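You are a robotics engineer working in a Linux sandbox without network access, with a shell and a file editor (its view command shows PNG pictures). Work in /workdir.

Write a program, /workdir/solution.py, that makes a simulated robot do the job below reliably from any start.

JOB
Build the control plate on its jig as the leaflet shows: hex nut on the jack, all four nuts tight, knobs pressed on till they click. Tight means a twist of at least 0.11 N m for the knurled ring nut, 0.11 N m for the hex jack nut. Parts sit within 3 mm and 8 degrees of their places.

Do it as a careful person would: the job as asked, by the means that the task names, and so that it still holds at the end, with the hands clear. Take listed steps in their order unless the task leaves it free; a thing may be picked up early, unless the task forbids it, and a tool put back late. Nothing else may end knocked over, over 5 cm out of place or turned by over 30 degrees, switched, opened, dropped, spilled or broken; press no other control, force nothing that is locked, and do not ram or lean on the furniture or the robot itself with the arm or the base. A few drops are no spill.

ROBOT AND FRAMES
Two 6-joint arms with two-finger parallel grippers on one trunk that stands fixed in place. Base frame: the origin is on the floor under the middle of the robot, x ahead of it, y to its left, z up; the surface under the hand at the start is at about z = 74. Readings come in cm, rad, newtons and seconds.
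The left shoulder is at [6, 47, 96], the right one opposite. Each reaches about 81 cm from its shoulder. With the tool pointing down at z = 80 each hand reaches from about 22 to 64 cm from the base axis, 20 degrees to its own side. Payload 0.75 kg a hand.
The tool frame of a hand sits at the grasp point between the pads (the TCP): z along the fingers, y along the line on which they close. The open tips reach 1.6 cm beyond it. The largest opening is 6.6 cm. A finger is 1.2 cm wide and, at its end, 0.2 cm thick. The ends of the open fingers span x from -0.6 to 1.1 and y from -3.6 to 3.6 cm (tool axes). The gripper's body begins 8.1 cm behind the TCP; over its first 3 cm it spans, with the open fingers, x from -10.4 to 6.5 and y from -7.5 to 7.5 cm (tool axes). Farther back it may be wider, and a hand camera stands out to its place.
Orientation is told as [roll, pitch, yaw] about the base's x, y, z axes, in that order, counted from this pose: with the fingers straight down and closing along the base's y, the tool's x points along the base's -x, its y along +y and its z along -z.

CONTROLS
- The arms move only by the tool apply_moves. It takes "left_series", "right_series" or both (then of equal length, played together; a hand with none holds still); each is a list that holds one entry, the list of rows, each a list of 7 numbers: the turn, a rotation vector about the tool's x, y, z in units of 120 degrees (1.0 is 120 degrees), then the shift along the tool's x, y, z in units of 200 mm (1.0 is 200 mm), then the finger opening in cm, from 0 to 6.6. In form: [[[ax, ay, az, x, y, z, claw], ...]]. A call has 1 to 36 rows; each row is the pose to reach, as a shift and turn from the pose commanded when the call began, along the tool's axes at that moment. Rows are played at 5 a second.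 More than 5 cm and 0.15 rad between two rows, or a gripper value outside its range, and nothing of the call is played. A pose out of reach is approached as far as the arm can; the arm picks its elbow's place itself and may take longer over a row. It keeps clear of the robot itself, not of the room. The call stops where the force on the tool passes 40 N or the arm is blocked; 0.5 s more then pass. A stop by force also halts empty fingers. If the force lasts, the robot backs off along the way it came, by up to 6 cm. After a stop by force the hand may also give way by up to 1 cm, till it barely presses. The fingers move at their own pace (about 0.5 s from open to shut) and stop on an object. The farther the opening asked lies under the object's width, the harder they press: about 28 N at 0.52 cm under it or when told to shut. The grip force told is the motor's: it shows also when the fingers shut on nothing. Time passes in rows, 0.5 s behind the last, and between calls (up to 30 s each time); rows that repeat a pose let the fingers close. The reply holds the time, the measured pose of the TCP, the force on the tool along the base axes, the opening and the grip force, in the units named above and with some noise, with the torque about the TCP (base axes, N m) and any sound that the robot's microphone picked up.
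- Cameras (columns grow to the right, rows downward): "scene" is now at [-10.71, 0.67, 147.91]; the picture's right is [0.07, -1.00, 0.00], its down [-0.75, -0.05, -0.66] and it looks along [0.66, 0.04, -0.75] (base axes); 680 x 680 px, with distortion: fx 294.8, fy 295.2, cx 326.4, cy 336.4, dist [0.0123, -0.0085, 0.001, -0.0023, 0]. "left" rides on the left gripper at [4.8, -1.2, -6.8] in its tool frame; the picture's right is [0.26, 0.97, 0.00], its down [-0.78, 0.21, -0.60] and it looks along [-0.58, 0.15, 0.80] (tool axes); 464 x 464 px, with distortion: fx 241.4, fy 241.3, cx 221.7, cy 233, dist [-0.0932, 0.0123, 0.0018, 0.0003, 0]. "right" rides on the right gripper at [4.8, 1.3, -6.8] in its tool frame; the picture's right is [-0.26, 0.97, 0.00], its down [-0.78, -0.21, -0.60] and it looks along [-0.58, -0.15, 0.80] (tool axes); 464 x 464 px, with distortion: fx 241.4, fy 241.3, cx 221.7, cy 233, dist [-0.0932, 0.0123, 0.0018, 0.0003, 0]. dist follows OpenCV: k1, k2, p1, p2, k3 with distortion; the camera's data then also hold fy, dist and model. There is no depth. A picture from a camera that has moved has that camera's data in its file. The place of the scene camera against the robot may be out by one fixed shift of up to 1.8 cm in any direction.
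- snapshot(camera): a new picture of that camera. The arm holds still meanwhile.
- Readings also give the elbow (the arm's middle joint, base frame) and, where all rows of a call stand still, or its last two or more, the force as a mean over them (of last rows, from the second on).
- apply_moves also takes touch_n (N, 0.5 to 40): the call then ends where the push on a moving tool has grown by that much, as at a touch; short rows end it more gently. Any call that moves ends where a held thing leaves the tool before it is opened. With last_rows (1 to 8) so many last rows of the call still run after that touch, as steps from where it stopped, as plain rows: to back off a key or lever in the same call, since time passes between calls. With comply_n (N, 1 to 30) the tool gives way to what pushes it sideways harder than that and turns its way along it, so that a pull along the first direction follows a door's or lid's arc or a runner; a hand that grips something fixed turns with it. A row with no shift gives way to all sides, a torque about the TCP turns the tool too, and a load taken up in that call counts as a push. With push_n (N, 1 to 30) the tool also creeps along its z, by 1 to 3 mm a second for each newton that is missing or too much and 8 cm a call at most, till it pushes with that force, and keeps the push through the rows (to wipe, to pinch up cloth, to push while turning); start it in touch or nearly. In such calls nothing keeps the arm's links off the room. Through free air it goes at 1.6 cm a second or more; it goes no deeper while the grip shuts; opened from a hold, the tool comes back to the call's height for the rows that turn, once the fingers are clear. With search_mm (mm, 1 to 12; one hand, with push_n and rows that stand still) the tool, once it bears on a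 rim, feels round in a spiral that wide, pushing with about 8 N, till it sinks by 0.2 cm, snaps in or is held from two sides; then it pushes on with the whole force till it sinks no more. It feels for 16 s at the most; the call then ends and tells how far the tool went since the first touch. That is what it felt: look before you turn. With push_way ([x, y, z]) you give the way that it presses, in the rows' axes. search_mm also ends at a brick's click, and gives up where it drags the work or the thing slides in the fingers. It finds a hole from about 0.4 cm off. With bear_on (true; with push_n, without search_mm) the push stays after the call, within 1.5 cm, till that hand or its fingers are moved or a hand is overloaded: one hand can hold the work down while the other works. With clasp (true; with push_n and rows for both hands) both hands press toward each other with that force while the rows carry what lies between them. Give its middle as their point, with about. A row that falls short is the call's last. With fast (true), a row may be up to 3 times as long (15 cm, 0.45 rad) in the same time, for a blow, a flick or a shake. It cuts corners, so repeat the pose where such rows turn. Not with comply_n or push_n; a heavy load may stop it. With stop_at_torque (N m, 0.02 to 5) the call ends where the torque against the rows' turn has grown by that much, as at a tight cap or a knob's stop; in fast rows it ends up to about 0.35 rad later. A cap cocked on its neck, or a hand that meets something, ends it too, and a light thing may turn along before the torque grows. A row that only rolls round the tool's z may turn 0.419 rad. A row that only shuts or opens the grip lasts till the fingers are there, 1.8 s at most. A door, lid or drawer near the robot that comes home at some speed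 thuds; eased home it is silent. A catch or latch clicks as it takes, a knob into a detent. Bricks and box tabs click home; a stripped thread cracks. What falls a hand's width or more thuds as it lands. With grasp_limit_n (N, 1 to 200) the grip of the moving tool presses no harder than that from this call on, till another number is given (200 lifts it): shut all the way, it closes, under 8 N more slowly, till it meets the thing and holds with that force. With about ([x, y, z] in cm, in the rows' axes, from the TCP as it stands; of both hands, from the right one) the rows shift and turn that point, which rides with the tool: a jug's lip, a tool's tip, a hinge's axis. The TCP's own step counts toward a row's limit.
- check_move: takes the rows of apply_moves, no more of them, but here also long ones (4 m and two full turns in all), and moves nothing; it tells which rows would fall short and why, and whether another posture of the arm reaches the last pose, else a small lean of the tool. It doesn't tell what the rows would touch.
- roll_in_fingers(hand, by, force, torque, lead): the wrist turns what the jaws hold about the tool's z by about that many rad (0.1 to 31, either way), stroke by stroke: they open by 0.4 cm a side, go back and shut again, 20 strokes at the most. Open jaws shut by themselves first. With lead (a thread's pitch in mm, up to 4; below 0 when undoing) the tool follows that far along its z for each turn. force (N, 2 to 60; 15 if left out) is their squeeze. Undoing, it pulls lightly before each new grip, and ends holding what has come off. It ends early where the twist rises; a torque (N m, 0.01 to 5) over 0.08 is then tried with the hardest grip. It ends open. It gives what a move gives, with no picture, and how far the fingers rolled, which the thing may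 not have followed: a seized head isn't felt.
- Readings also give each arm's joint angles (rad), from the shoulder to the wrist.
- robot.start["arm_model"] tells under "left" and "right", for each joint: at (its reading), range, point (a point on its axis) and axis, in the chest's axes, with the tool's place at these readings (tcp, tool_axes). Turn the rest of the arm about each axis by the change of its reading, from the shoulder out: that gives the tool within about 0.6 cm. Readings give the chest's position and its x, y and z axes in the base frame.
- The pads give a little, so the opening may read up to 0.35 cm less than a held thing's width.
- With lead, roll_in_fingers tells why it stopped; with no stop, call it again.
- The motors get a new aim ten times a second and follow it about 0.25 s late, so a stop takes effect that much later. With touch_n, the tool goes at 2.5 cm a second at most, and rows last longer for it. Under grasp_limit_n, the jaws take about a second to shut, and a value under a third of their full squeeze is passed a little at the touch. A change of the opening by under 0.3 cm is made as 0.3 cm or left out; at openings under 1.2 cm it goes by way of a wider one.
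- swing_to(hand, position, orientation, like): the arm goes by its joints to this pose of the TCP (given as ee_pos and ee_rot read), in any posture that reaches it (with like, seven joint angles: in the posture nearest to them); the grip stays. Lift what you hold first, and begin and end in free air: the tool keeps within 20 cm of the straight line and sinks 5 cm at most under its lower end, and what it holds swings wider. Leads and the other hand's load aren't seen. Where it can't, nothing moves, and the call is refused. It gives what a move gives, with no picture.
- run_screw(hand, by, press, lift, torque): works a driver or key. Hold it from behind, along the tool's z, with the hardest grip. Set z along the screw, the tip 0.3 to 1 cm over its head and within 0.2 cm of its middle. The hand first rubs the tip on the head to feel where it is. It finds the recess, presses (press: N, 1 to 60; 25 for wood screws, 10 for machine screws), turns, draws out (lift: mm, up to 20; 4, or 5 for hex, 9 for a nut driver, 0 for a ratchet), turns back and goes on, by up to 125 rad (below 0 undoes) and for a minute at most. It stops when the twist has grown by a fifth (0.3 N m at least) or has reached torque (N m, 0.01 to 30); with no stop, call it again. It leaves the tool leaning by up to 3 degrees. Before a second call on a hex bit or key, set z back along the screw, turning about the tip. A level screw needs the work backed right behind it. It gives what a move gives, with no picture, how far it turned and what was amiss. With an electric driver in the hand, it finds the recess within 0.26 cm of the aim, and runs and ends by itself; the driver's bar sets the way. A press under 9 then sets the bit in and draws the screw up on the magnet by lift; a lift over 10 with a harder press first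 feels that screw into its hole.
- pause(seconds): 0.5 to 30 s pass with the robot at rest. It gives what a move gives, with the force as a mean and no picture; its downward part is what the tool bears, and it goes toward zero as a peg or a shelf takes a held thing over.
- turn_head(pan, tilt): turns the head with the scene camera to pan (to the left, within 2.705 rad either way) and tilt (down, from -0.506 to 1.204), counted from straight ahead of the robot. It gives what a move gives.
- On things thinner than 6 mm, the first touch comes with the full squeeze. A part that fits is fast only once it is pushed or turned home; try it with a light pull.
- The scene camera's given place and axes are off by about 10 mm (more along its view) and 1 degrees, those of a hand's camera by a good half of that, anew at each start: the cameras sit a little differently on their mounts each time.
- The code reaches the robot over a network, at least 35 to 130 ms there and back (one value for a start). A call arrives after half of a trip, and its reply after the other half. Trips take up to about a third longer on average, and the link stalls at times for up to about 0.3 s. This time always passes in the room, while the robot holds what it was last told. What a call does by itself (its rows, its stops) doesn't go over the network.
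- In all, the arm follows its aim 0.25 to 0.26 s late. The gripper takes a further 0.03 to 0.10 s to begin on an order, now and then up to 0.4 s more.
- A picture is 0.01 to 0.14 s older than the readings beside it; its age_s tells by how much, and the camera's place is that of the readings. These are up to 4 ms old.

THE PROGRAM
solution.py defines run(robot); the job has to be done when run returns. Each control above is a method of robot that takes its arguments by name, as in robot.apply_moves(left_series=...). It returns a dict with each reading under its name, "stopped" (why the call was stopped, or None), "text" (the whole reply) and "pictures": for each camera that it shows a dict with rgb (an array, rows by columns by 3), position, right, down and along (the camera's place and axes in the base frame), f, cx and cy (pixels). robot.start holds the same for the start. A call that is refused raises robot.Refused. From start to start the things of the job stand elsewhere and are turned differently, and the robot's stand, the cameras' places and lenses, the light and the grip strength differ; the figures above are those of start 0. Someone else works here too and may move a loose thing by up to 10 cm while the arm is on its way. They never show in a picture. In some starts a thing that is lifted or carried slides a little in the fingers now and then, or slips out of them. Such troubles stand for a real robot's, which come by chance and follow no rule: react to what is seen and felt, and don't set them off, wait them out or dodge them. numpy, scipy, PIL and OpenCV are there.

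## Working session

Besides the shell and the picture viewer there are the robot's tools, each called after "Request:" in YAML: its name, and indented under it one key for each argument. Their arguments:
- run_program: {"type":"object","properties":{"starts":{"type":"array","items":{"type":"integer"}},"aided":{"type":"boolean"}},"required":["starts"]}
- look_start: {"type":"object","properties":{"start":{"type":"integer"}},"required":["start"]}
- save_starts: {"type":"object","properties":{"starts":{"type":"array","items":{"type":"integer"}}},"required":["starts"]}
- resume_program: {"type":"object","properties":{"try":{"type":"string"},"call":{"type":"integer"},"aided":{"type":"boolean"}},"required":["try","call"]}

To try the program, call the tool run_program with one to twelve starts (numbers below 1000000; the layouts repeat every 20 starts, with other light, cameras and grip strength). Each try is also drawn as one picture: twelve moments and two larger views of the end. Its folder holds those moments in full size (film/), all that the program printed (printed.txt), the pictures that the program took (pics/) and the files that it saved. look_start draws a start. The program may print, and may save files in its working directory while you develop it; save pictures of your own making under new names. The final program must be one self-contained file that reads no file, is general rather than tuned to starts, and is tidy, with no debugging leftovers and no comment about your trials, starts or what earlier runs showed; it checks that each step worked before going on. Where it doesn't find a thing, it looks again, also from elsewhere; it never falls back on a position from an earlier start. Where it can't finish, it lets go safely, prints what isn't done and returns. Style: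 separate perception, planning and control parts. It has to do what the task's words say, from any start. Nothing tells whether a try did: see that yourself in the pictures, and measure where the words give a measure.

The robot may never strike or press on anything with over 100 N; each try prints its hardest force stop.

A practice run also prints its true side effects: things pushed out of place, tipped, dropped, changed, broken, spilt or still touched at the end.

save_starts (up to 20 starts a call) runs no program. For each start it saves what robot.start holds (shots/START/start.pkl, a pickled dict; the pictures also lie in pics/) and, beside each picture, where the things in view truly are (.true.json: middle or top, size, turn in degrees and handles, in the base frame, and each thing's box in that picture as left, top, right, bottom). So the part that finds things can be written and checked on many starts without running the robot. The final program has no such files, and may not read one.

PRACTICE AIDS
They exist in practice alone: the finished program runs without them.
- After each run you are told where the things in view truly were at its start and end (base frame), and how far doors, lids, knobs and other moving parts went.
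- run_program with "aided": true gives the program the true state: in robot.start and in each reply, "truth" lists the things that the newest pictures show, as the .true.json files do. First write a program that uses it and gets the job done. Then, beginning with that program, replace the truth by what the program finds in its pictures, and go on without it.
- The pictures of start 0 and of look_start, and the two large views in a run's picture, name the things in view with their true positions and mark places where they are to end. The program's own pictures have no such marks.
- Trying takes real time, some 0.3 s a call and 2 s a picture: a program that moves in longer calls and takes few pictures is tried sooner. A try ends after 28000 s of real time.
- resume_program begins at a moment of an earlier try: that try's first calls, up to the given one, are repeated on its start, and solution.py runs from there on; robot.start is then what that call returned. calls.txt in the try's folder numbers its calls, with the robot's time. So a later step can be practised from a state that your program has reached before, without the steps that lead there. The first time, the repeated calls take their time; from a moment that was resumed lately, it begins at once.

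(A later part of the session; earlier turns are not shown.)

```bash
cd /workdir; cat src/7_plan.py
```

```text
# ============================================================ planning

LEANS = deg([0] + [way * lean for lean in (3, 6, 9, 12, 16, 20, 25, 30, 35, 40, 45) for way in (-1, 1)])
RELAY_COST = 1.5
SPREAD_TO_TAKE = 1.6                        # how much wider than a part the fingers come down
SPREAD_TO_TURN = 0.95                       # and how much wider than a nut they turn back
PAD_TILT = deg(3.5)                         # how far the fingers may be off level on a nut
SWAY = 2.2                                  # how far the wrist may sway to keep them so
UNSEEN_HEIGHT = 3.3                         # no loose thing is taller


def hold(height, yaw, lean, tilt=0.0, width=0.0, offset=0.0):
    """The tool's pose in the frame of a part that it holds, the low corner of the higher tip at a height."""
    frame = turn(UP * yaw) @ turn(X_AXIS * tilt)
    R = frame @ turn(Y_AXIS * lean) @ FINGERS_DOWN
    inset = min(0.22, 1.5 * abs(lean))
    rise = (TIP_X1 - TIP[0] - inset) * abs(np.sin(lean)) - width / 2 * abs(np.tan(tilt))
    return pose(UP * height + frame @ (offset, 0, rise) - R @ (TIP - X_AXIS * np.sign(lean) * inset), R)


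@functools.cache
def grasps(kind):
    """Ways to hold a kind of part, by turn about its axis and by variant, and what speaks against each."""
    yaws, variants = deg(np.arange(0, 360, 60 if kind is HEX_NUT else 10)), [(lean, 0, 0) for lean in LEANS]
    if kind is PLATE:
        yaws = deg([90, 270])
        variants = list(itertools.product(LEANS, deg([0, -4, 4, -8, 8, -12, 12]), np.arange(-6, 7) * 1.05))
    table = [[hold(kind.grip_height, yaw, lean, tilt, kind.grip_width, offset) for lean, tilt, offset in variants]
             for yaw in yaws]
    table = np.array(table)
    drawback = np.array([(offset / 5) ** 2 / 2 for _, _, offset in variants])
    if kind is POT:     # the camera should see its tab
        drawback = drawback + 0.7 * np.clip(table[..., 0, 0], 0, 1)
    return table, drawback


def hand_points(*openings):
    """Points on the outside of the hand, in its tool frame."""
    tip, root = FINGER_END[:4], FINGER_END[4:]
    rings = [tip + (root - tip) * share for share in (0, 0.12, 0.26, 0.42, 0.6, 0.8, 1)]
    finger = np.vstack([np.vstack([ring[:2], np.linspace(ring[2], ring[3], 4)]) for ring in rings] + [FINGER_ROOT[4:8]])
    fingers = [(finger + Y_AXIS * opening / 2) * [1, side, 1] for opening in openings for side in (1, -1)]
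    return np.vstack(fingers + [HAND_BODY.corners])


class Obstacles:
    """What the hand has to keep clear of."""

    def __init__(self, bodies):
        self.relief = Relief(bodies)
        self.near, self.wide = (cv2.dilate(self.relief.grid, cv2.getStructuringElement(cv2.MORPH_ELLIPSE, (size, size)))
                                for size in (3, 11))

    @staticmethod
    def heights(points, grid):
        """How high points lie over a relief and over the leaflets."""
        return points[..., 2] - np.maximum(grid[Relief.cells(points)], (points[..., 0] - LEAFLET_FOOT) / LEAFLET_SLANT)

    def clearance(self, points):
        """How far points lie over all that is known and over any loose thing that is not."""
        return min(self.heights(points, self.wide).min(), points[..., 2].min() - UNSEEN_HEIGHT)

    def free(self, point, radius):
        disc = np.vstack([level(circle(r, sides=16), 0) for r in np.arange(0.3, radius, 0.6)])
        return not self.wide[Relief.cells(point + disc)].any()


def spread_over(tools, points):
    return points @ tools[..., :3, :3].swapaxes(-1, -2) + tools[..., None, :3, 3]


def rate_poses(arm, obstacles, kind, tools, extra=0.0):
    """For tool poses that take or leave a part: what speaks against each, and how far it has to be raised.

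    With extra leeway for raising, the arm's limits are also taken less strictly."""
    cost, lift = np.full(tools.shape[:-2], np.inf), np.zeros(tools.shape[:-2])
    joints = arm.cal.joints(tools)
    slack = np.minimum(arm.linkage.slack(joints), arm.slack(shifted(tools, UP * 2.5)))
    lean, tilt = np.arccos(np.clip(-tools[..., 2, 2], -1, 1)), abs(tools[..., 2, 1])
    good = (slack > (-0.03 if extra else 0.005)) & (lean < deg(58 if extra else 52)) & (tilt < (0.32 if extra else 0.24))
    if good.any():
        points = spread_over(tools[good], hand_points(kind.grip_width + 0.6 * (kind is not PLATE),
                                                      kind.grip_width + SPREAD_TO_TAKE))
        lift[good] = np.maximum(-obstacles.heights(points, obstacles.near).min(-1), 0)
        crowding = np.clip(-obstacles.heights(points, obstacles.wide) - lift[good, None], 0, 0.5).mean(-1)
        cost[good] = 12 * crowding
    cost += ((lean / kind.easy_lean) ** 2 + (tilt / 0.16) ** 2 + (lift / kind.leeway) ** 2) / 2
    cost += 0.3 * np.clip(1 - slack / 0.04, 0, 2) + 0.5 * np.clip(2 - joints[..., 2] / 0.35, 0, 1) ** 2
    cost += 0.06 * (joints[..., 5] / 2) ** 4
    return np.where(lift > kind.leeway + extra, np.inf, cost), lift


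def pairings(first, second):
    """For each turn of a part between two places: the least cost of a grasp that suits both, and its index."""
    total = np.array([first + np.roll(second, -steps, 0) for steps in range(len(first))]).reshape(len(first), -1)
    return total.min(1), total.argmin(1)


def same_looks(kind, count):
    """The steps out of count to a full turn after which a kind of part looks the same."""
    return range(0, count, 1 if kind.period is None else max(1, round(kind.period * count / (2 * np.pi))))


def waysides(arms, obstacles, kind):
    """Free places where a part can be set down, those best reached by both arms first."""
    def remoteness(point):
        return max(norm((point - arm.shoulder)[:2]) for arm in arms)

    if kind is PLATE:
        return [pose(PLATE_STAND)]
    places = []
    grid = [np.array([x, y, 0.0]) for x in np.arange(BENCH[0] + 5, -5, 2.5) for y in np.arange(-12, 21, 2.5)]
    for point in sorted(grid, key=remoteness):
        if len(places) < 3 and all(norm(point - p) > 4 for p in places) and obstacles.free(point, 3.5):
            places.append(point)
    if kind in RINGS:
        around = level(circle(0.78, sides=8), 0)
        pegs = [peg for peg in PEGS if obstacles.relief.at(peg + around).max() < PEG_TOP - 0.3]
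        places += sorted(pegs, key=remoteness)[:2]
    return [pose(point) for point in places]


Carry = collections.namedtuple("Carry", "cost arm part grasp touch target direct")


def plan_carry(arms, obstacles, part, goal):
    """The best way to take a part to its goal, or else to a wayside from which it can be taken there."""
    kind = part.kind
    table, drawback = grasps(kind)
    count, plans = len(table), []

    def rate(arm, T):
        return rate_poses(arm, obstacles, kind, T @ table)

    def add(cost, arm, index, target, direct):
        lift = takes[arm][1].flat[index]
        grasp = inverse(part.T) @ shifted(part.T @ table.reshape(-1, 4, 4)[index], UP * lift)
        plans.append(Carry(cost, arm, part, grasp, kind not in TALL_PARTS and bool(lift > 0), target, direct))

    takes = {arm: rate(arm, part.T) for arm in arms}
    leaves = {}
    for arm in arms:
        cost = rate(arm, goal)[0]
        leaves[arm] = np.min([np.roll(cost, -steps, 0) for steps in same_looks(kind, count)], axis=0)
        total = takes[arm][0] + leaves[arm] + drawback
        add(total.min(), arm, total.argmin(), goal, True)
    if kind is not PLATE and min(plan.cost for plan in plans) > RELAY_COST:
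        for place in waysides(arms, obstacles, kind):
            there = {arm: rate(arm, place)[0] for arm in arms}
            onward = np.min([pairings(leaves[arm], there[arm])[0] for arm in arms], axis=0)
            for arm in arms:
                cost, index = pairings(takes[arm][0], there[arm])
                steps = (cost + onward).argmin()
                target = place @ upright((0, 0, 0), 2 * np.pi * steps / count)
                add(RELAY_COST + cost[steps] + onward[steps], arm, index[steps], target, False)
    return min(plans, key=lambda plan: plan.cost)


def plan_setting(arm, obstacles, kind, grip, target, extra, any_turn=False):
    """Turn a target so that a part with pose grip in the hand is best set down there: cost, pose, gap left."""
    period = deg(10) if any_turn or kind.period is None or kind is HEX_NUT else kind.period
    targets = np.array([target @ upright((0, 0, 0), yaw) for yaw in np.arange(0, 2 * np.pi - 1e-6, period)])
    tools = targets @ inverse(grip)
    cost, lift = rate_poses(arm, obstacles, kind, tools, extra)
    cost += 0.08 * norm(tools[:, :3, 1] - arm.tool[:3, 1], axis=1)
    return cost.min(), targets[cost.argmin()], lift[cost.argmin()]


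def plan_look(arm, obstacles, target, distance, roll=0.0, lean=0.0, tilt=0.0):
    """A tool pose that points at a place from a distance, leaning no more than it has to."""
    out = np.asarray(target) - arm.shoulder
    heading = turn(UP * np.arctan2(out[1], out[0])) @ turn(X_AXIS * tilt)
    for back in (0, 3, 6, 10, 15):
        for lean in np.arange(lean, deg(50), deg(3)):
            R = heading @ turn(-Y_AXIS * lean) @ turn(UP * roll) @ FINGERS_DOWN
            T = pose(target - R @ (TIP + UP * (distance + back)), R)
            if arm.slack(T) > 0.03 and obstacles.clearance(carry(T, hand_points(FULL_OPEN))) > 1:
                return T
        lean = 0.0
    raise Trouble("no place to look from")


def plan_way(arm, obstacles, goal, points):
    """Tool poses that lead up, across and down to a goal with the given points of the tool frame clear."""
    def aloft(T, z):
        T = shifted(T, UP * max(0, z - carry(T, TIP)[2]))
        return shifted(T, -arm.beyond_reach(T))

    z = min(arm.tip[2], carry(goal, TIP)[2])
    for _ in range(8):
        way = [aloft(arm.tool, z), aloft(goal, z)]
        across = arm.path(way[1:], 1.0, True, arm.cal.joints(way[0]))
        tools = np.array([arm.cal.tool(q) for q in across[::2]] + way)
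        short = 1.0 - obstacles.clearance(spread_over(tools, points))
        if short < 0:
            break
        z += short + 0.2
    return [way[0], way[0], way[1], way[1], goal]


Stroke = collections.namedtuple("Stroke", "start arc sway afresh")


def plan_stroke(arm, nut, height, brief):
    """The grip from which a nut is turned furthest clockwise, by how much, and how far the wrist sways.

    For a brief stroke the wrist does not sway."""
    out = nut.middle - arm.shoulder
    heading, length = np.arctan2(out[1], out[0]), arm.linkage.hand + TIP_Z
    place = upright(nut.middle * [1, 1, 0], heading)
    for short in np.arange(0, 9, 0.1):      # how far the wrist stays short of the nut
        leaning = short > length * PAD_TILT
        sway = SWAY * (leaning and not brief)
        half = np.arctan2(sway, short) + np.arcsin(length * PAD_TILT / np.hypot(sway, short)) if leaning else 2.6
        yaw = half
        if nut.kind is HEX_NUT:
            ahead = 0.5 if leaning and brief else 0.1
            yaw -= (heading + half - yaw_of(nut.T) + ahead) % HEX_NUT.period - ahead
        if leaning:
            wrist = turn(-UP * yaw) @ [-short, -np.clip(short * np.tan(min(yaw, 1.5)), -sway, sway), 0] / length
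            start = place @ hold(height, yaw, np.arcsin(wrist[0]), -np.arcsin(wrist[1]), nut.kind.grip_width)
        else:
            start = place @ pose(UP * height, turn(-Y_AXIS * short / length)) @ hold(0, yaw, 0) @ pose(X_AXIS * 0.15)
        if not arm.beyond_reach(shifted(start, UP * 0.5)).any():
            return Stroke(start, yaw + half, sway, leaning and brief)
    raise Trouble(f"the {nut.kind.name} is out of reach")


def plan_order(arms):
    """All steps in the leaflet's order; nuts within easy reach come first, as they steady the work for the rest."""
    def stretch(step):
        tool = step.pose(step.rest) @ hold(0, 0, 0)
        return min(norm(arm.beyond_reach(tool)) for arm in arms) * (step.kind in NUTS)

    return [step for stage in STAGES for step in sorted(stage, key=stretch)]
```

```bash
cd /workdir; sed -n 1,330p src/8_job.py
```

```text
# ============================================================ control: handling the parts

SEATING_TORQUE, TIGHT_TORQUE = 0.07, 0.13
LEAD = 0.012                                # how far a nut goes down for each rad


class Hands:
    """Both arms at the bench; one works while the other waits aside."""

    def __init__(self, robot, bench):
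        self.robot, self.bench = robot, bench
        self.arms = [Arm(robot, side) for side in ("left", "right")]
        self.arm = None                     # the one at work
        self.held, self.grip = None, None   # the kind of part in it, and its pose in the tool frame

    def nearest_arm(self, point):
        return min(self.arms, key=lambda arm: norm((point - arm.shoulder)[:2]))

    def obstacles(self, *without, beside=()):
        return Obstacles([*FIXTURES, (PLATFORM, self.arms[0].cal.base), *self.bench.bodies(*without), *beside])

    @property
    def load(self):
        return Part(self.held, self.arm.tool @ self.grip)

    @staticmethod
    def waiting_place(arm):
        side = np.sign(arm.linkage.shoulder[1])
        return arm.cal.base @ upright((27, 36 * side, BENCH_HEIGHT + 22), -0.5 * side) @ hold(0, 0, 0)

    def park(self):
        if self.arm:
            self.go(self.arm, self.waiting_place(self.arm), FULL_OPEN)
            self.arm.swing(self.arm.order)
            self.arm = None

    def choose(self, arm):
        if arm is not self.arm:
            self.park()
            self.arm = arm

    def go(self, arm, goal, claw=None):
        """Take a hand to a pose, over everything that lies between."""
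        self.choose(arm)
        points = hand_points(arm.opening, arm.opening if claw is None else claw)
        if self.held:
            points = np.vstack([points, carry(self.grip, self.held.shape.points[::3] - UP * self.held.slide)])
        way = plan_way(arm, self.obstacles(), shifted(goal, -arm.beyond_reach(goal)), points)
        if not arm.in_step:
            arm.move(way[0])
            arm.swing(arm.order)
        if self.held:
            arm.move(*way)
        else:
            arm.move(*way, claw=claw, pace=4, fast=True)

    def rise(self, height):
        T = shifted(self.arm.tool, UP * height)
        self.arm.move(shifted(T, -self.arm.beyond_reach(T) * 0.5), pace=0.8)

    def look(self, *beside):
        """A picture from the hand at work, with its calibration brought up to date."""
        view = self.arm.snapshot()
        if not self.held:
            sight_fingers(self.arm, view)
        hiding = self.bench.bodies() + [part.body for part in beside] + ([self.load.body] if self.held else [])
        sight_station(self.arm, view, hiding)
        return view

    def look_at(self, arm, point, distance, *attitude):
        self.go(arm, plan_look(arm, self.obstacles(), point, distance, *attitude), FULL_OPEN)
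        return self.look()

    def calibrate(self, arm):
        """Learn from the fingers and the station where an arm and its camera truly are."""
        for roll in (0, 1.2, -1.2):
            arm.cal = Calibration(arm.linkage, arm.cal.base, arm.told_mount)
            self.go(arm, plan_look(arm, self.obstacles(), np.zeros(3), 18, roll), 1.5)
            for opening in (1.5, 3.5, FULL_OPEN):
                arm.grip(opening)
                view = arm.snapshot()
                sight_fingers(arm, view)
            view.T = inverse(arm.cal.base) @ view.T
            station = find_station(view)
            if station is None:
                continue
            arm.cal.base = inverse(station)
            arm.locate(view)
            sight_station(arm, view)
            middle = np.array([0, 2.5 * np.sign(arm.shoulder[1]), 1])
            views = [self.look_at(arm, middle, distance, *deg(attitude)) for distance, *attitude in
                     ((12, -70, 12, 0), (10, -140, 0, 12), (9, 0, 25, -12), (10, 140, 15, 0), (8, 70, 0, 12), (7, 0, 0, 0))]
            if all(view.placed for view in views[-3:]):
                return
        raise Trouble("the jig is not to be seen")

    def pick(self, plan):
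        arm, part, kind = plan.arm, plan.part, plan.part.kind
        top = carry(part.T, kind.shape.corners)[:, 2].max()
        goal = part.T @ plan.grasp
        self.go(arm, shifted(goal, UP * (top + 1.2 - carry(goal, TIP)[2])), kind.grip_width + SPREAD_TO_TAKE)
        view, others = self.look(), FIXTURES + self.bench.bodies(part)
        tilt = 0.002 if tilt_of(part.T) < 0.03 else 0.05
        seen = refit(view, part, loose(0.25, 0.01 + tilt, tilt, 0.1), others, shift=12)
        note('seen', kind.name, seen.score, untwist(seen.T @ inverse(part.T), part.middle))
        SHOW(view, [seen], 'seen')
        if seen.score < kind.outline:
            raise Trouble(f"the {kind.name} is no longer where it was")
        part.T = seen.T
        goal = part.T @ plan.grasp
        arm.move(shifted(goal, UP * 0.7), pace=0.8)
        miss = arm.glide(shifted(goal, UP * 0.15 * plan.touch), sideways=0.14)
        if plan.touch:
            miss[2] = max(0, arm.sink(shifted(goal, -UP * 0.3), firmness=0.3, pace=0.18) - 0.3)
        if abs(miss[2]) > 0.3:
            raise Trouble(f"the fingers did not get down round the {kind.name}")
        arm.grip(0)
        note('grip', miss, arm.opening, arm.reply[arm.side + '_grasp_force'], arm.tip)
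        if not -0.32 < arm.opening - kind.grip_width < 0.15:
            raise Trouble(f"the fingers missed the {kind.name}")
        self.bench.loose.remove(part)
        self.held, self.grip = kind, inverse(arm.tool) @ part.T
        self.grip[1, 3] -= carry(self.grip, UP * kind.grip_height)[1] * (kind is not PLATE)
        self.look_at_load()
        self.rise(2.5)

    def holds(self):
        return self.held is not None and self.arm.opening > 0.4 * self.held.grip_width

    def look_at_load(self):
        if not self.holds():
            raise Trouble(f"the {self.held.name} has left the fingers")
        self.grip, score = sight_held(self.look(), self.held, self.grip, FIXTURES + self.bench.bodies())
        return score

    def anchor_load(self, z):
        """Slide the held part along the line of sight to the height at which it was felt to touch."""
        T = self.load.T
        sight = T[:3, 3] - (self.arm.tool @ self.arm.cal.mount)[:3, 3]
        if abs(z - T[2, 3]) < 0.3:
            self.grip = inverse(self.arm.tool) @ shifted(T, sight * (z - T[2, 3]) / sight[2])

    def lower(self, goal, gate):
        """Come down to a tool pose with the held part; tells whether the part has passed the gate."""
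        arm, point = self.arm, self.grip[:3, 3]
        floor = carry(goal, point)[2]
        passed = np.inf if gate is None else max(gate - 0.2, floor + 0.15)
        start = shifted(goal, UP * (max(0.1, (gate or 0) - floor) + 0.2))
        if self.load.T[2, 3] > carry(start, point)[2] + 0.7:
            arm.move(shifted(start, UP * 0.45), pace=0.35)
        arm.glide(start, point, 0.06, 0.1)
        left = arm.sink(goal, point)
        for radius in (0.2, 0.3):
            if floor + left > passed or left > 0.15 and gate and self.held in (POT, JACK):
                arm.wiggle(radius, 0.05, {JACK: 0.04, POT: 0.02, PLATE: 0.015}.get(self.held, 0))
                note('wiggled', self.load.T[:3, 3] - carry(goal, point))
                left = arm.sink(goal, point)
        return floor + left <= passed

    def put(self, target, gate=None, extra=0.3):
        """Lower the held part, past a rim at the height gate, and let it go; gives the part as it was left."""
        arm, kind, obstacles = self.arm, self.held, self.obstacles()
        above = UP * (max(0.1, (gate or 0) - target[2, 3]) + max(0.8, kind.slide))

        def plan():
            cost, turned, gap = plan_setting(arm, obstacles, kind, self.grip, target, extra)
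            if np.isinf(cost):
                raise Trouble(f"the {kind.name} cannot be set down as it is held")
            return shifted(turned @ inverse(self.grip), UP * gap)

        goal = plan()
        self.go(arm, shifted(goal, above))
        if self.look_at_load() < kind.outline and gate:
            raise Trouble(f"the {kind.name} is not to be seen in the fingers")
        for attempt in range(4):
            before, goal = goal, plan()
            if attempt or norm(untwist(goal @ inverse(before), arm.tip) * [1, 1, 1, 8, 8, 8]) > 0.4:
                arm.move(shifted(arm.tool, UP * 1.0), shifted(goal, above + UP * 0.3), shifted(goal, above), pace=0.6)
                if not attempt:
                    self.look_at_load()
                    goal = plan()
            if self.lower(goal, gate):
                part = self.load
                self.let_go()
                return part
            self.look_at_load()
            self.anchor_load(gate)
        raise Trouble(f"the {kind.name} does not go into its place")

    def set_aside(self):
        """Put the held part down on the free spot that suits its grip best."""
        arm, obstacles, kind = self.arm, self.obstacles(), self.held
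        self.rise(2.5)
        self.look_at_load()
        places = [place for place in waysides(self.arms, obstacles, kind) if place[2, 3] != PEG_TOP]
        settings = [plan_setting(arm, obstacles, kind, self.grip, place, 1.5, kind is not PLATE) for place in places]
        cost, target, _ = min(settings, key=lambda setting: setting[0])
        if np.isfinite(cost):
            return self.put(target, extra=1.5)
        tool = plan_look(arm, obstacles, places[0][:3, 3], 5)
        lowest = carry(tool, np.vstack([carry(self.grip, kind.shape.corners), hand_points(arm.opening)]))[:, 2].min()
        self.go(arm, shifted(tool, UP * (places[0][2, 3] + 0.8 - lowest)))
        arm.sink(shifted(arm.tool, -UP * 0.7))
        part = self.load
        self.let_go()
        return part

    def let_go(self):
        self.arm.relax()
        if self.holds() or self.held is None:
            self.arm.grip(self.arm.opening + 1.2)
        self.held = None
        self.rise(2.6)

    def poise_over(self, part, height, opening):
        """Bring the finger tips just over a point on a part's axis; gives the tool pose that touches it."""
        point = carry(part.T, UP * height)
        arm, table = self.nearest_arm(point), upright(point - UP * KNOB.grip_height) @ grasps(KNOB)[0]
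        cost, _ = rate_poses(arm, self.obstacles(part), KNOB, table, 0.1)
        if np.isinf(cost.min()):
            raise Trouble(f"the {part.kind.name} is out of reach")
        goal = table.reshape(-1, 4, 4)[cost.argmin()]
        self.go(arm, shifted(goal, UP * (SHAFT_TOP + 2 - point[2])), opening)
        self.look()
        arm.move(shifted(goal, UP * 0.7), pace=0.8)
        arm.glide(shifted(goal, UP * 0.2))
        return goal

    def tamp(self, part):
        """Press lightly on a part that sits too high, with a finger on either side of its post."""
        goal = self.poise_over(part, {POT: 1.28, JACK: 2.2}.get(part.kind, part.kind.height), 1.3)
        self.arm.sink(shifted(goal, -UP * 0.8), firmness=0.6)
        self.arm.wiggle(0.05, 0.05, turns=2)
        self.arm.relax()
        self.rise(2.6)
        self.arm.grip(3.2)

    def press_home(self, knob):
        """Press a knob down with shut fingers until it clicks."""
        self.poise_over(knob, KNOB.height, 0)
        arm = self.arm
        clicks, start = arm.clicks, arm.tip
        for _ in range(24):
            stopped = arm.play([arm.order + arm.bearing(0.3) + arm.steps((start - arm.tip) * [0.5, 0.5, 0])] * 2)
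            note('press', arm.tip, arm.force, stopped, arm.clicks > clicks)
            if stopped or arm.clicks > clicks or start[2] - arm.tip[2] > 1:
                break
        arm.relax()
        self.rise(1.5)
        arm.grip(3.2)
        if arm.clicks == clicks:
            raise Trouble("the knob does not click")

    def take_nut(self, nut, brief=False):
        """Grip a nut at the start of a stroke; tells how far it can be turned, and how far the wrist sways."""
        arm, width = self.arm, nut.kind.grip_width
        height = max(nut.T[2, 3], NUT_SEAT + 0.16)
        start, arc, sway, afresh = plan_stroke(arm, nut, height, brief)
        if afresh or norm(arm.tip - nut.middle) > 0.9:
            self.go(arm, shifted(start, UP * 2.5), width + SPREAD_TO_TURN)
            self.look()
            arm.move(shifted(start, UP * 0.6), pace=0.8)
        else:
            back = wrap(yaw_of(start @ inverse(arm.tool)) - 2.5) + 2.5
            arm.check(arm.follow(arm.circling(nut.middle, back, 0.36, sway), free=False, fast=True))
        for _ in range(4):
            miss = arm.glide(start, sideways=0.13 if nut.turned else 0.08, over=0.1, under=height - NUT_SEAT - 0.04)
            if miss[2] > -0.17 and norm(miss[:2]) < 0.3:
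                arm.clamp(0.2)
                note('regrip', miss, arm.opening, arm.tip)
                off_the_washer = arm.opening < width - 0.02 or arm.tip[2] > NUT_SEAT + 0.15
                if -0.32 < arm.opening - width < 0.2 and off_the_washer:
                    return arc, sway
                arm.relax(width + SPREAD_TO_TURN)
            self.rise(1.0)
        raise Trouble(f"the fingers missed the {nut.kind.name}")

    def turn_nut(self, nut, arc, sway, **options):
        """Turn the gripped nut clockwise; tells why the arm stopped short, if it did."""
        arm, roll = self.arm, self.arm.q[5]
        route = arm.circling(nut.middle, -arc, 0.36 if options.get("fast") else 0.13, sway)
        stopped = arm.follow(route, free=False, **options)
        gone = arm.q[5] - roll
        note('stroke', list(options.values()), sway, arc, gone, bool(stopped), arm.moment, arm.tip, arm.force, arm.opening, (arm.q - arm.order)[5])
        z = max(nut.T[2, 3] - LEAD * gone * (nut.turned > 3), NUT_SEAT)
        nut.T, nut.turned = upright([*nut.T[:2, 3], z], yaw_of(arm.tool @ pose(R=FINGERS_DOWN))), nut.turned + gone
        return stopped or ""

    def look_at_nut(self, nut):
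        view = self.look()
        seen = refit(view, nut, loose(0.04, 0.12, 0.02, 0.05), FIXTURES + self.bench.bodies(nut), swing=0.54)
        note('nut', nut.turned, seen.score, seen.T[:3, 3], np.degrees(tilt_of(seen.T)), yaw_of(inverse(nut.T) @ seen.T))
        SHOW(view, [seen], 'nut')
        if seen.score < 0.35:
            raise Trouble(f"the {nut.kind.name} is not to be seen on its post")
        nut.T = upright(seen.T[:3, 3], yaw_of(seen.T))

    def tighten(self, nut):
        """Tighten a seated nut; tells whether the twist has passed TIGHT_TORQUE in two grips."""
        passes = misses = 0
        while misses < 2 + passes:
            self.take_nut(nut, brief=True)
            if "torque" in self.turn_nut(nut, 0.7, 0, stop_at_torque=TIGHT_TORQUE):
                self.turn_nut(nut, 0.12 if nut.kind is HEX_NUT else 0.25, 0)    # a stop lets the hand swing back
                passes += 1
            else:
                misses += 1
            self.arm.relax(nut.kind.grip_width + SPREAD_TO_TURN)
            if passes == 2:
                return True
            self.look_at_nut(nut)
        return False

    def screw_down(self, nut):
        """Run a nut down stroke by stroke until it is seated, and tighten it."""
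        self.choose(self.nearest_arm(nut.middle))
        limit, seen_at, stops = nut.turned + 60, nut.turned, 0
        while nut.turned < limit and stops < 7:
            stopped = self.turn_nut(nut, *self.take_nut(nut), fast=True, stop_at_torque=SEATING_TORQUE)
            self.arm.relax(nut.kind.grip_width + SPREAD_TO_TURN)
            stops += bool(stopped)
            if stopped or nut.turned > seen_at + 9:
                self.look_at_nut(nut)
                seen_at = nut.turned
            if stopped and nut.T[2, 3] < NUT_SEAT + 0.22 and self.tighten(nut):
                self.rise(2.6)
                return
        raise Trouble(f"the {nut.kind.name} does not get tight")
```

```bash
cd /workdir; sed -n 330,642p src/8_job.py
```

```text
        raise Trouble(f"the {nut.kind.name} does not get tight")


# ============================================================ the job

BENCH_SPOTS = [(-9, 22), (9, 24), (12, 8), (-9, 6), (-9, -10), (10, -8)]
BOARD_SPOTS = [(0, -18), (8, -18)]
MOST_TROUBLES, MOST_TASKS = 10, 120


class Job:
    """Builds the control plate, always doing the first thing that is wanting."""

    def __init__(self, robot):
        self.robot, self.bench = robot, Bench()
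        self.hands = Hands(robot, self.bench)
        self.steps = [step for stage in STAGES for step in stage]
        self.askew = collections.Counter()      # how often a part on the jig has been seen to sit badly
        self.fastened = set()                   # tight nuts, and knobs that have clicked

    def set_up(self):
        hands = self.hands
        for arm in hands.arms:
            arm.swing(arm.cal.joints(hands.waiting_place(arm)))
        station = find_station(View(self.robot.start["pictures"]["scene"]))
        for pan in (0, 0.35, -0.35):
            if station is None:
                self.robot.turn_head(pan=pan, tilt=0.9)
                station = find_station(View(self.robot.snapshot(camera="scene")["pictures"]["scene"]))
        if station is None:
            raise Trouble("the jig is not to be seen")
        base = inverse(station)
        for arm in hands.arms:
            arm.cal.base = base
            hands.calibrate(arm)
            base = arm.cal.base
            if not self.bench.all(PLATE):
                self.survey(PLATE_STAND, (PLATE,), 14, arm=arm)
            for x, y in BENCH_SPOTS:
                if (y > 0) == (arm.side == "left"):
                    self.survey((x, y), TALL_PARTS, 19, arm=arm)
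        for spot in BOARD_SPOTS:
            self.survey(spot, RINGS, 8, arm=arm)
        self.steps = plan_order(hands.arms)

    # ---- looking for parts

    def survey(self, spot, kinds, distance, roll=0.0, arm=None):
        point, distance = np.array([*spot[:2], 0.0]), max(distance, 13 * (PLATE in kinds))
        view = self.hands.look_at(arm or self.hands.nearest_arm(point), point, distance, roll)
        self.bench.take_in(view, kinds, point, 1.1 * distance + 1)

    def retrieve(self, kind, spot):
        """Look for a part that was lost near a spot."""
        known = len(self.bench.all(kind))
        for distance, roll in ((9, 0.0), (13, 1.6), (13, -1.6)):
            self.survey(spot, (kind,), distance, roll)
            if len(self.bench.all(kind)) > known:
                return

    def search(self, kind):
        """Look over the bench until a loose part of a kind is known."""
        spots = BOARD_SPOTS * (kind in RINGS) + [PLATE_STAND] * (kind is PLATE) + BENCH_SPOTS
        for distance, roll in ((8 if kind in RINGS else 19, 0.0), (13, 1.6), (13, -1.6)):
            for spot in spots:
                if self.bench.all(kind):
                    return
                self.survey(spot, next(kinds for kinds in (RINGS, TALL_PARTS, (PLATE,)) if kind in kinds), distance, roll)
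        if not self.bench.all(kind):
            raise Trouble(f"no {kind.name} is to be found")

    def note_down(self, part):
        """Remember a part that was set aside, looking for it if it is not seen there."""
        view = self.hands.look(part)
        z = PLATE_STAND[2] if part.kind is PLATE else PEG_TOP * any(norm(part.T[:3, 3] - peg) < 0.8 for peg in PEGS)
        expected = Part(part.kind, upright([*part.T[:2, 3], z], yaw_of(part.T)))
        seen = refit(view, expected, loose(0.2, 0.01, 0.002, 0.08), FIXTURES + self.bench.bodies(), shift=8)
        note('put', part.kind.name, seen.score, seen.T[:3, 3])
        SHOW(view, [seen], 'put')
        if seen.score > part.kind.outline:
            self.bench.loose.append(seen)
        else:
            self.retrieve(part.kind, part.middle)

    # ---- checking the work

    def sight(self, colours, step, closely, yaw=0.0):
        part = self.bench.built.get(step)
        expected = part or Part(step.kind, step.pose(step.rest, yaw))
        return sight_step(colours, step, expected, FIXTURES + self.bench.bodies(part), closely)

    def record(self, step, verdict, seen):
        """Take in what was seen of a step's part."""
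        built = self.bench.built
        if verdict == MISSING:
            built.pop(step, None)
            self.fastened.discard(step)
        elif verdict != HIDDEN:
            part = built.setdefault(step, seen)
            exact = verdict == ASKEW or step.kind in NUTS + (KNOB,)
            part.T = seen.T if exact else step.pose(step.rest)
            self.bench.loose = [other for other in self.bench.loose
                                if other.kind is not step.kind or norm(other.middle - part.middle) > 1]
        self.askew[step] = self.askew[step] + 1 if verdict == ASKEW else 0

    def inspect(self, step):
        """Look closely, from up to three sides, whether a step's part sits in its place."""
        point, sightings = step.pose(step.rest)[:3, 3], {}
        arm, was_built = self.hands.nearest_arm(point), step in self.bench.built
        for roll, tilt in ((0, 0), (0.9, 0.2), (-0.9, -0.2)):
            view = self.hands.look_at(arm, point, 5, roll, deg(18), tilt)
            verdict, seen = self.sight(Colours(view, []), step, True)
            again, sightings[verdict] = verdict in sightings, seen
            if verdict == SEATED or again and verdict != HIDDEN:
                break
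        verdict = next(verdict for verdict in (SEATED, ASKEW, MISSING, HIDDEN) if verdict in sightings)
        note('INSPECTED', step.kind.name, step.y, verdict)
        self.record(step, verdict, sightings[verdict])
        if verdict == MISSING and was_built:
            self.retrieve(step.kind, point)

    def review(self, view, latest=None):
        """Check all that a view shows of the work, and inspect what is in doubt."""
        colours, doubts = Colours(view, []), []
        for step, part in self.bench.built.items():
            if step is latest or step in self.fastened or self.is_locked(step):
                continue
            under = latest is not None and latest.covers(step)
            bare = self.uppermost(step) is step or under and step.kind is POT and latest.kind in (PLATE, WASHER)
            closely = bare and step.kind in (POT, JACK) and norm(part.middle - view.eye) < 15
            verdict, _ = self.sight(colours, step, closely)
            if verdict in (ASKEW, MISSING) or verdict == HIDDEN and under and step.kind is WASHER:
                doubts.append(step)
        for step in doubts:
            note('DOUBT', step.kind.name, step.y)
            self.inspect(step)

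    def look_over(self):
        """Review the whole work from near by."""
        for y in (-4.2, 4.2):
            point = np.array([0, y, PLATE_SEAT])
            self.review(self.hands.look_at(self.hands.arm or self.hands.nearest_arm(point), point, 4, 0, deg(18)))

    def uppermost(self, step):
        """The step whose part has to come off first to lay a step's place bare, or else that step."""
        covers = [other for other in self.bench.built if other.covers(step)]
        return self.uppermost(max(covers, key=lambda other: other.rest)) if covers else step

    def is_locked(self, step):
        """Whether a step's part lies under a nut that has been turned or a knob that has clicked."""
        return any(other.covers(step) and (other in self.fastened or part.turned > 0 or self.is_locked(other))
                   for other, part in self.bench.built.items())

    # ---- the tasks

    def plan(self, step):
        """The best carry of any part that suits a step, seen from near by."""
        hands, checked, goal = self.hands, [], step.pose(step.release)
        for roll in (0, 0, 1.2, -1.2) * 2:
            self.search(step.kind)
            parts = checked or self.bench.all(step.kind)
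            plan = min((plan_carry(hands.arms, hands.obstacles(part), part, goal) for part in parts),
                       key=lambda plan: plan.cost)
            note('plan', step.kind.name, plan.cost, plan.arm.side, plan.part.T[:3, 3], np.degrees(np.arccos(-(plan.part.T @ plan.grasp)[2, 2])), plan.touch, plan.direct, plan.target[:3, 3])
            if checked:
                if np.isinf(plan.cost):
                    raise Trouble(f"the {step.kind.name} cannot be taken")
                return plan
            kinds = (PLATE,) if step.kind is PLATE else RINGS + TALL_PARTS
            self.survey(plan.part.middle, kinds, 7, roll, plan.arm if np.isfinite(plan.cost) else None)
            checked = [part for part in self.bench.all(step.kind) if norm(part.middle - plan.part.middle) < 2]
        raise Trouble(f"no {step.kind.name} is to be found")

    def fetch(self, step):
        """Bring a part to its place on the jig, or to a wayside on the way there."""
        if step.kind is PLATE:
            self.look_over()
            if self.next_task()[1] is not step:
                return
        hands, plan = self.hands, self.plan(step)
        hands.pick(plan)
        if not plan.direct:
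            self.note_down(hands.put(plan.target, PIN_TOP if plan.target[2, 3] > 1 else None))
            return
        clicks = plan.arm.clicks
        left = hands.put(plan.target, step.gate)
        view = hands.look(left)
        verdict, seen = self.sight(Colours(view, []), step, True, yaw_of(left.T))
        if verdict == SEATED:
            self.record(step, verdict, seen)
        else:
            self.bench.built[step] = Part(step.kind, step.pose(step.rest, yaw_of(left.T)))
            self.inspect(step)
        if step.kind is KNOB and step in self.bench.built and plan.arm.clicks > clicks:
            self.fastened.add(step)
        self.review(view, step if step in self.bench.built else None)

    def tamp(self, step):
        self.hands.tamp(self.bench.built[step])
        self.inspect(step)

    def take_off(self, step):
        """Take a part off the jig again."""
        hands, part = self.hands, self.bench.built.pop(step)
        self.bench.loose.append(part)
        obstacles = hands.obstacles(part, beside=[(UNDER_THE_PLATE, np.eye(4))] * (part.kind is PLATE))
        plan = plan_carry(hands.arms, obstacles, part, waysides(hands.arms, obstacles, part.kind)[0])
        if np.isinf(plan.cost):
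            raise Trouble(f"the {step.kind.name} cannot be taken off")
        hands.pick(plan._replace(touch=plan.touch and part.kind is not PLATE))
        self.askew[step] = 0
        self.note_down(hands.set_aside())

    def fasten(self, step):
        part = self.bench.built[step]
        if step.kind is KNOB:
            self.hands.press_home(part)
        else:
            self.hands.screw_down(part)
        self.fastened.add(step)
        self.review(self.hands.look())

    def next_task(self):
        """The first thing that is wanting and can be done, with its step; None when there is none."""
        built = self.bench.built
        for step in self.steps:
            top = self.uppermost(step)
            if self.is_locked(step) or step in self.fastened:
                continue
            if step not in built:
                return (self.fetch, step) if top is step else (self.take_off, top)
            if self.askew[step] and not built[step].turned:
                twisted = step.kind is POT and abs(yaw_of(built[step].T)) > MOST_YAW
                return (self.tamp, step) if top is step and self.askew[step] < 3 and not twisted else (self.take_off, top)
            if step.kind in NUTS + (KNOB,):
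                return self.fasten, step
        return None

    def recover(self, step):
        """Get the hand empty and clear, and find again what it has lost."""
        hands = self.hands
        for _ in range(4):
            try:
                if hands.arm is None:
                    return
                spot, lost = hands.arm.tip, None if hands.holds() else hands.held
                if hands.holds():
                    self.note_down(hands.set_aside())
                else:
                    hands.let_go()
                    if step in self.bench.built or norm((spot - step.pose(0)[:3, 3])[:2]) < 2.5 + 5 * (step.kind is PLATE):
                        self.inspect(step)
                if lost and step not in self.bench.built:
                    self.retrieve(lost, spot)
                return
            except Trouble as trouble:
                note('TROUBLE in recovery', trouble)
                continue
        raise Trouble("the hand does not get free")

    def build(self):
        troubles = collections.Counter()
        for _ in range(MOST_TASKS):
            if self.next_task() is None:
                return
            task, step = self.next_task()
            CHECK(self, task.__name__, step)
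            try:
                troubles[step] += task == self.take_off
                if troubles[step] > MOST_TROUBLES:
                    raise Trouble(f"the {step.kind.name} keeps having to come off")
                task(step)
            except Trouble as trouble:
                note('TROUBLE', trouble)
                troubles[step] += 1
                if troubles[step] >= MOST_TROUBLES:
                    raise
                self.recover(step)
        raise Trouble("the parts keep coming off")

    def withdraw(self):
        """Leave the work with the hands empty and clear."""
        hands = self.hands
        for way_out in (hands.set_aside, hands.let_go, hands.let_go):
            try:
                if hands.held:
                    way_out()
                return hands.park()
            except Trouble as trouble:
                print(f"While withdrawing: {trouble}.")

    def shortcomings(self):
        """What is not done, in words."""
        for step in self.steps:
            name = step.kind.name + f" on post {POST_Y.index(step.y) + 1}" if step.y else step.kind.name
            if step not in self.bench.built:
                yield f"the {name} is not in place"
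            elif self.askew[step]:
                yield f"the {name} sits askew"
            elif step.kind in NUTS + (KNOB,) and step not in self.fastened:
                yield f"the {name} is not fast"


def run(robot):
    job = Job(robot)
    try:
        job.set_up()
        job.build()
    except Trouble as trouble:
        print(f"Stopped: {trouble}.")
    finally:
        job.withdraw()
    print("\n".join(f"Not done: {text}." for text in job.shortcomings()) or "The control plate is built.")
```

```bash
cd /workdir; ls -d runs/* tries/* 2>/dev/null | tail -15; cat dev/lg.sh; cat dev/main.py; cat dev/opts.py; cat dev/ed.py; cat dev/t13.py | head -40; cat dev/t29.py; cat dev/harness.py
```

```text
runs/034_start132
runs/034_start133
runs/034_start142
runs/035_start144
runs/035_start146
runs/035_start147
runs/035_start148
runs/035_start149
runs/035_start150
runs/035_start151
runs/035_start152
runs/035_start153
runs/035_start155
runs/035_start157
runs/035_start162
#!/bin/bash
# usage: lg.sh RUN_START [from-call] [to-call] [exclude]
cd /workdir; R=$(ls -d runs/*$1 | tail -1); awk -v a=${2:-0} -v b=${3:-99999} '{ if ($1 ~ /^\[[0-9]+\]$/) n=substr($1,2,length($1)-2)+0; if (n>=a && n<=b) print }' $R/log.txt | grep -Ev "${4:-station|CHECKPOINT}" | sed -e 's/  */ /g' -e 's/\[ /[/g' | cut -c1-${W:-200}
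from harness import *
import traceback,json,sys
cv2.setNumThreads(1)
def shown(view,parts,tag,crop=True):
    items=[(p.kind.shape,p.T,(0,255,0)) for p in parts]
    if crop and parts[0].kind is not PLATE: im=overlay(view,items,3,parts[0].middle,70 if parts[0].kind in RINGS else 90); im=cv2.resize(im,(420,420),interpolation=cv2.INTER_AREA)
    else: im=overlay(view,items,1)
    cv2.putText(im,f'{core.CALLS[0]} {tag}',(4,30),0,.55,(0,255,255),2); cv2.imwrite(f'o{core.CALLS[0]:04d}_{tag}.jpg',im,[1,88])
    B=JOB[0].bench
    d=dict(T=view.T,tool=view.tool,opening=view.opening,parts=[(p.kind.name,p.T) for p in parts],bodies=[(p.kind.name,p.T) for p in B.built.values()],loose=[(p.kind.name,p.T) for p in B.loose],focal=view.focal,centre=view.centre,lens=view.lens,png=cv2.imencode('.png',view.rgb)[1])
    pickle.dump(d,open(f'v{core.CALLS[0]:04d}_{tag}.pkl','wb'))
KINDS={k.name:k for k in RINGS+TALL_PARTS+(PLATE,)}
ALL=[s for st in STAGES for s in st]
def kind_of(n): return KINDS[n]
def step_of(i): return ALL[i]
core.Kind.__reduce__=lambda s:(kind_of,(s.name,))
core.Step.__reduce__=lambda s:(step_of,(ALL.index(s),))
JOB=[None]; TR=[None]; STOP=[None]; T0=time.time()
class Enough(Exception): pass
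def check(job,task,step):
    for a in job.hands.arms: a.reply={k:v for k,v in a.reply.items() if k!='pictures'}
    pickle.dump((core.CALLS[0],job),open(f'ck{core.CALLS[0]:04d}.pkl','wb')); note('TASK',task,step.kind.name,step.y,'t',TIME[0],'cpu',round(time.process_time()),'real',round(time.time()-T0))
    if STOP[0] and STOP[0](task,step): raise Enough()
TIME=[0]
_take=Arm.take
def take(s,reply):
    _take(s,reply); TIME[0]=reply.get('time_s')
    if TR[0] and hasattr(s,'order'):
        names=[];f=sys._getframe(1)
        while f and len(names)<4: names.append(f.f_code.co_name); f=f.f_back
        pickle.dump(dict(n=core.CALLS[0],side=s.side,who=names,q=s.q,order=s.order.copy(),tip=s.tip,force=s.force,moment=s.moment,opening=s.opening,used=s.play_used.copy(),lag=s.lag.copy(),t=TIME[0],stopped=reply.get('stopped')),TR[0]); TR[0].flush()
Arm.take=take
def start(robot,path=None):
    robot=begin(robot); core.SHOWN[0]=shown; core.CHECKS[0]=check; TR[0]=open('trace.pkl','wb')
    if path:
        job=load(path); job.robot=job.hands.robot=robot
        for a in job.hands.arms: a.robot=robot
    else: job=Job(robot)
    JOB[0]=job
    return job
def run(robot):
    path=None; s=os.getcwd().split('start')[-1]
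    if robot.start['time_s']>0: path=json.load(open('/workdir/dev/resume.json'))[s]
    job=start(robot,path)
    import opts
    STOP[0]=lambda task,step: opts.stop(int(s),task,step,job)
    try:
        if not path: job.set_up()
        opts.before(int(s),job)
        job.build(); job.withdraw(); note('DONE'); print('DONE',core.CALLS[0],'calls',list(job.shortcomings())); opts.after(int(s),job)
    except Enough: note('ENOUGH'); opts.after(int(s),job)
    except Exception as e:
        note('FAILED',traceback.format_exc()); print('FAILED',repr(e))
from harness import *
import main
def stop(s,task,step,job): return time.time()-main.T0>55*60
def before(s,job): pass
def after(s,job): pass
def sub(f,a,b,n=1):
    s=open(f).read(); assert s.count(a)>=1,(f,a); open(f,'w').write(s.replace(a,b,n))
def between(f,a,b,new):
    s=open(f).read(); i=s.index(a); j=s.index(b,i) if b else len(s); open(f,'w').write(s[:i]+new+s[j:])
g,m,v,f,a,see,p,j=['/workdir/src/'+n for n in('1_geometry.py','2_models.py','3_view.py','4_find.py','5_arm.py','6_see.py','7_plan.py','8_job.py')]
import sys; sys.path.insert(0,'/workdir/dev')
from harness import *
KINDS={k.name:k for k in RINGS+TALL_PARTS+(PLATE,)}
def getview(f):
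    d=pickle.load(open(f,'rb')); T=d['T']
    v=View(dict(rgb=cv2.imdecode(d['png'],1),f=d['focal'][0],fy=d['focal'][1],cx=d['centre'][0],cy=d['centre'][1],dist=d['lens'],right=T[:3,0],down=T[:3,1],along=T[:3,2],position=T[:3,3]))
    v.tool=d['tool']; v.opening=d['opening']; v.screens=fingers_at(v.tool,v.opening)
    return v,d
SEAT={'pot':POT_FLOOR,'jack':JACK_FLOOR,'plate':PLATE_SEAT,'washer':WASHER_SEAT}
def nominal(n,T):
    y=0 if n=='plate' else min(POST_Y,key=lambda y:abs(y-T[1,3]))
    return Part(KINDS[n],upright((0,y,SEAT.get(n,T[2,3])),yaw_of(T) if n=='hex nut' else 0))
if __name__=='__main__':
  for s in sys.argv[1:]:
    print('==',s)
    for f in sorted(glob.glob(f'/workdir/runs/031_start{s}/v*_put.pkl')):
        v,d=getview(f); parts=[nominal(*b) for b in d['bodies']]
        n,T=d['parts'][0]
        if abs(T[0,3])>1: continue
        parts.append(nominal(n,T)); t=time.process_time()
        C=Colours(v,[]); out=[]
        for p in parts:
            sh,ar=C.vouch(p,FIXTURES+[o.body for o in parts if o is not p])
            out.append(f'{p.kind.name[:2]}{int(sh*100):3d}/{ar:.1f}')
        print(f[-12:-8],' '.join(out))
  print(time.process_time()-t)
import sys; sys.path.insert(0,'/workdir/dev')
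from t13 import *
import main
for s,n in ((124,None),(142,None)):
    cks=sorted(glob.glob(f'/workdir/runs/034_start{s}/ck*.pkl')); n,job=pickle.load(open(cks[-1],'rb'))
    for step,part in job.bench.built.items():
        if step.kind in NUTS:
            arm=job.hands.nearest_arm(part.middle)
            for b in (0,1):
                st=plan_stroke(arm,part,3.59,b); print(s,step.kind.name,step.y,arm.side,b,round(st.arc,2),st.sway,st.afresh,np.degrees(np.arccos(-st.start[2,2])).round(1),np.degrees(st.start[2,1]).round(1))
    print([ (st.kind.name[:2],job.is_locked(st)) for st in job.steps])
import pickle, os, time, glob
import numpy as np
import core
from core import *
class Counted:
    """counts calls, keeps truth"""
    def __init__(s,robot): s.r=robot; s.start=robot.start; s.Refused=robot.Refused; s.truth=robot.start.get('truth'); s.last=None
    def __getattr__(s,n):
        if n.startswith('__') or n=='r': raise AttributeError(n)
        f=getattr(s.r,n)
        def g(**k):
            core.CALLS[0]+=1
            r=f(**k)
            if 'truth' in r: s.truth=r['truth']
            s.last=r
            return r
        return g
    def __reduce__(s): return (int,())
def begin(robot):
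    core.LOG[0]=open('log.txt','w')
    return Counted(robot)
def save(name,state):
    pickle.dump((core.CALLS[0],state),open(f'ck_{name}.pkl','wb')); note('CHECKPOINT',name); print('ck',name,core.CALLS[0])
def load(path):
    n,state=pickle.load(open(path,'rb')); core.CALLS[0]=n
    return state
def truth_parts(truth,origin):
    out=[]
    if isinstance(truth,dict): truth=truth['things']
    for t in truth:
        c=np.array(t['centre'])-origin; yaw=deg(t['yaw']+90)
        k={'control pot':POT,'jack socket':JACK,'bare control plate':PLATE,'brass washer':WASHER,'knurled ring nut':RING_NUT,'hex jack nut':HEX_NUT,'cream dome knob':KNOB}.get(t['name'])
        if k is None: continue
        c[2]-=k.height/2
        if k is POT: c[:2]+=0.65*np.array([np.cos(yaw),np.sin(yaw)])
        if k in (POT,JACK,KNOB) and c[2]<0.3: c[2]=0
        out.append((k,upright(c,yaw)))
    return out
def overlay(view,items,scale=2,centre=None,half=None):
    im=cv2.resize(view.rgb[...,::-1],None,fx=scale,fy=scale,interpolation=cv2.INTER_CUBIC)
    for shape,T,col in items:
        idx=view.visible(shape,T)
        if len(idx)==0: continue
        for p in view.pixels(carry(T,shape.points[idx])):
            cv2.circle(im,tuple(np.round(((p+.5)*scale-.5)*16).astype(int)),12,col,-1,cv2.LINE_AA,4)
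    if centre is not None:
        c=(view.pixels(np.array(centre,float))*scale).astype(int); h=int(half*scale)
        im=cv2.copyMakeBorder(im,h,h,h,h,0); c=np.clip(c,0,464*scale); im=im[c[1]:c[1]+2*h,c[0]:c[0]+2*h]
    return im
```

```bash
cd /workdir; W=170 bash dev/lg.sh 035_start148 0 9999 'station|CHECKPOINT|glide|sink|stroke|regrip|found|held|seen|grip|wiggled|press' | tail -70
```

```text
[181] plate 1.900 0.883 0.779 [11.961 0.006 1.688] [0.022 -0.236 0.064] 1.700
[181] plate 4 0.699 0.387 [11.931 1.832 1.734] [-1.37 0.091 -0.76 ] 1.700
[181] plan plate 2.032 left [11.961 0.006 1.688] 25.312 False True [0. 0. 3.4]
[208] sight plate 0 seated 0.997 40.598 0.953 [0.089 0.01 3.027] 1.058 0.103
[208] sight pot 6.300 seated 0.973 0.822 0.867 [0.074 6.306 1.804] 1.150 1.891
[208] sight pot 2.100 seated 0.927 1.302 0.806 [0.046 2.126 1.784] 0.625 0.426
[208] sight pot -2.100 seated 0.983 1.901 0.793 [0.059 -2.065 1.803] 0.754 0.240
[208] TASK fetch washer 6.300 t 317.300 cpu 38 real 367
[208] plan washer 1.517 right [-2.607 -15.895 1.6 ] 19.998 False True [0. 6.3 3.65]
[212] plan washer 1.517 right [-2.603 -15.899 1.6 ] 19.997 False True [0. 6.3 3.65]
[238] sight washer 6.300 seated 0.978 1.754 0.882 [0.045 6.356 3.241] 0.249 0.000
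[238] sight pot 6.300 seated 0.674 0.560 0.749 [0.034 6.263 1.817] 0.698 3.043
[238] TASK fetch washer 2.100 t 363.400 cpu 42 real 422
[238] plan washer 0.692 right [6.208 -15.915 1.601] 16.000 False True [0. 2.1 3.65]
[240] plan washer 0.693 right [6.203 -15.903 1.601] 16.005 False True [0. 2.1 3.65]
[263] sight washer 2.100 seated 0.933 1.505 0.736 [-0.042 2.101 3.306] 0.581 0.000
[263] sight pot 2.100 seated 0.982 1.776 0.720 [0.037 2.13 1.826] 1.234 0.566
[263] TASK fetch washer -2.100 t 396.800 cpu 45 real 466
[263] plan washer 0.177 right [1.798 -15.903 1.602] 6.001 False True [0. -2.1 3.65]
[265] plan washer 0.178 right [1.819 -15.902 1.6 ] 6.002 False True [0. -2.1 3.65]
[286] sight washer -2.100 seated 0.938 1.529 0.770 [0.019 -2.125 3.32 ] 2.247 0.000
[286] sight pot -2.100 seated 0.966 1.610 0.737 [0.042 -2.095 1.812] 1.248 0.236
[286] TASK fetch washer -6.300 t 425.400 cpu 47 real 506
[286] plan washer 0.176 right [10.018 -17.464 0.48 ] 2.999 True True [0. -6.3 3.55]
[288] plan washer 0.173 right [9.941 -17.452 0.481] 3.001 True True [0. -6.3 3.55]
[314] sight washer -6.300 seated 0.977 1.780 0.773 [-0.009 -6.431 3.251] 2.708 0.000
[314] TASK fetch ring nut 6.300 t 458.500 cpu 48 real 556
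[314] plan ring nut 1.300 right [1.816 -21.493 1.6 ] 19.999 False True [0. 6.3 3.95]
[316] plan ring nut 1.299 right [1.797 -21.506 1.599] 19.995 False True [0. 6.3 3.95]
[341] sight ring nut 6.300 seated 1.000 1.594 0.700 [-0.026 6.356 3.818] 0.136 0.000
[341] DOUBT washer 6.300
[345] sight washer 6.300 askew 0.949 0.660 0.839 [0.07 6.277 3.816] 0.214 0.000
[347] sight washer 6.300 askew 0.917 0.753 0.784 [0.061 6.335 3.822] 1.651 0.000
[347] INSPECTED washer 6.300 askew
[347] TASK take_off ring nut 6.300 t 507.100 cpu 51 real 605
[371] put ring nut 0.792 [-15.058 0.517 0.001]
[371] TASK tamp washer 6.300 t 534.900 cpu 52 real 639
[392] sight washer 6.300 askew 0.523 1.554 0.285 [0.103 6.305 3.898] 1.171 0.000
[394] sight washer 6.300 missing 0.434 1.512 0.305 [0.09 6.31 3.848] 0.589 0.000
[396] sight washer 6.300 askew 0.594 1.489 0.307 [0.123 6.415 4.118] 1.766 0.000
[396] INSPECTED washer 6.300 askew
[396] TASK tamp washer 6.300 t 572.200 cpu 53 real 687
[413] sight washer 6.300 missing 0.346 1.538 0.271 [0.108 6.413 4.067] 1.997 0.000
[415] sight washer 6.300 missing 0.304 1.464 0.289 [0.108 6.408 4.069] 2.806 0.000
[415] INSPECTED washer 6.300 missing
[422] TASK fetch washer 6.300 t 613.600 cpu 55 real 736
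[488] TASK fetch washer 6.300 t 726.500 cpu 66 real 823
[552] TASK fetch washer 6.300 t 833.600 cpu 77 real 903
[616] TASK fetch washer 6.300 t 941.200 cpu 89 real 981
[680] TASK fetch washer 6.300 t 1047.900 cpu 100 real 1060
[744] TASK fetch washer 6.300 t 1155.800 cpu 111 real 1142
[808] TASK fetch washer 6.300 t 1261.900 cpu 121 real 1220
[872] TASK fetch washer 6.300 t 1366.800 cpu 131 real 1291
[936] TASK fetch washer 6.300 t 1473.700 cpu 142 real 1369
[1000] TASK fetch washer 6.300 t 1580.100 cpu 152 real 1442
[1061] FAILED Traceback (most recent call last):
 File "/workdir/dev/main.py", line 50, in run
 job.build(); job.withdraw(); note('DONE'); print('DONE',core.CALLS[0],'calls',list(job.shortcomings())); opts.after(int(s),job)
 ~~~~~~~~~^^
 File "/workdir/dev/core.py", line 2215, in build
 task(step)
 ~~~~^^^^^^
 File "/workdir/dev/core.py", line 2123, in fetch
 hands, plan = self.hands, self.plan(step)
 ~~~~~~~~~^^^^^^
 File "/workdir/dev/core.py", line 2103, in plan
 self.search(step.kind)
 ~~~~~~~~~~~^^^^^^^^^^^
 File "/workdir/dev/core.py", line 2013, in search
```

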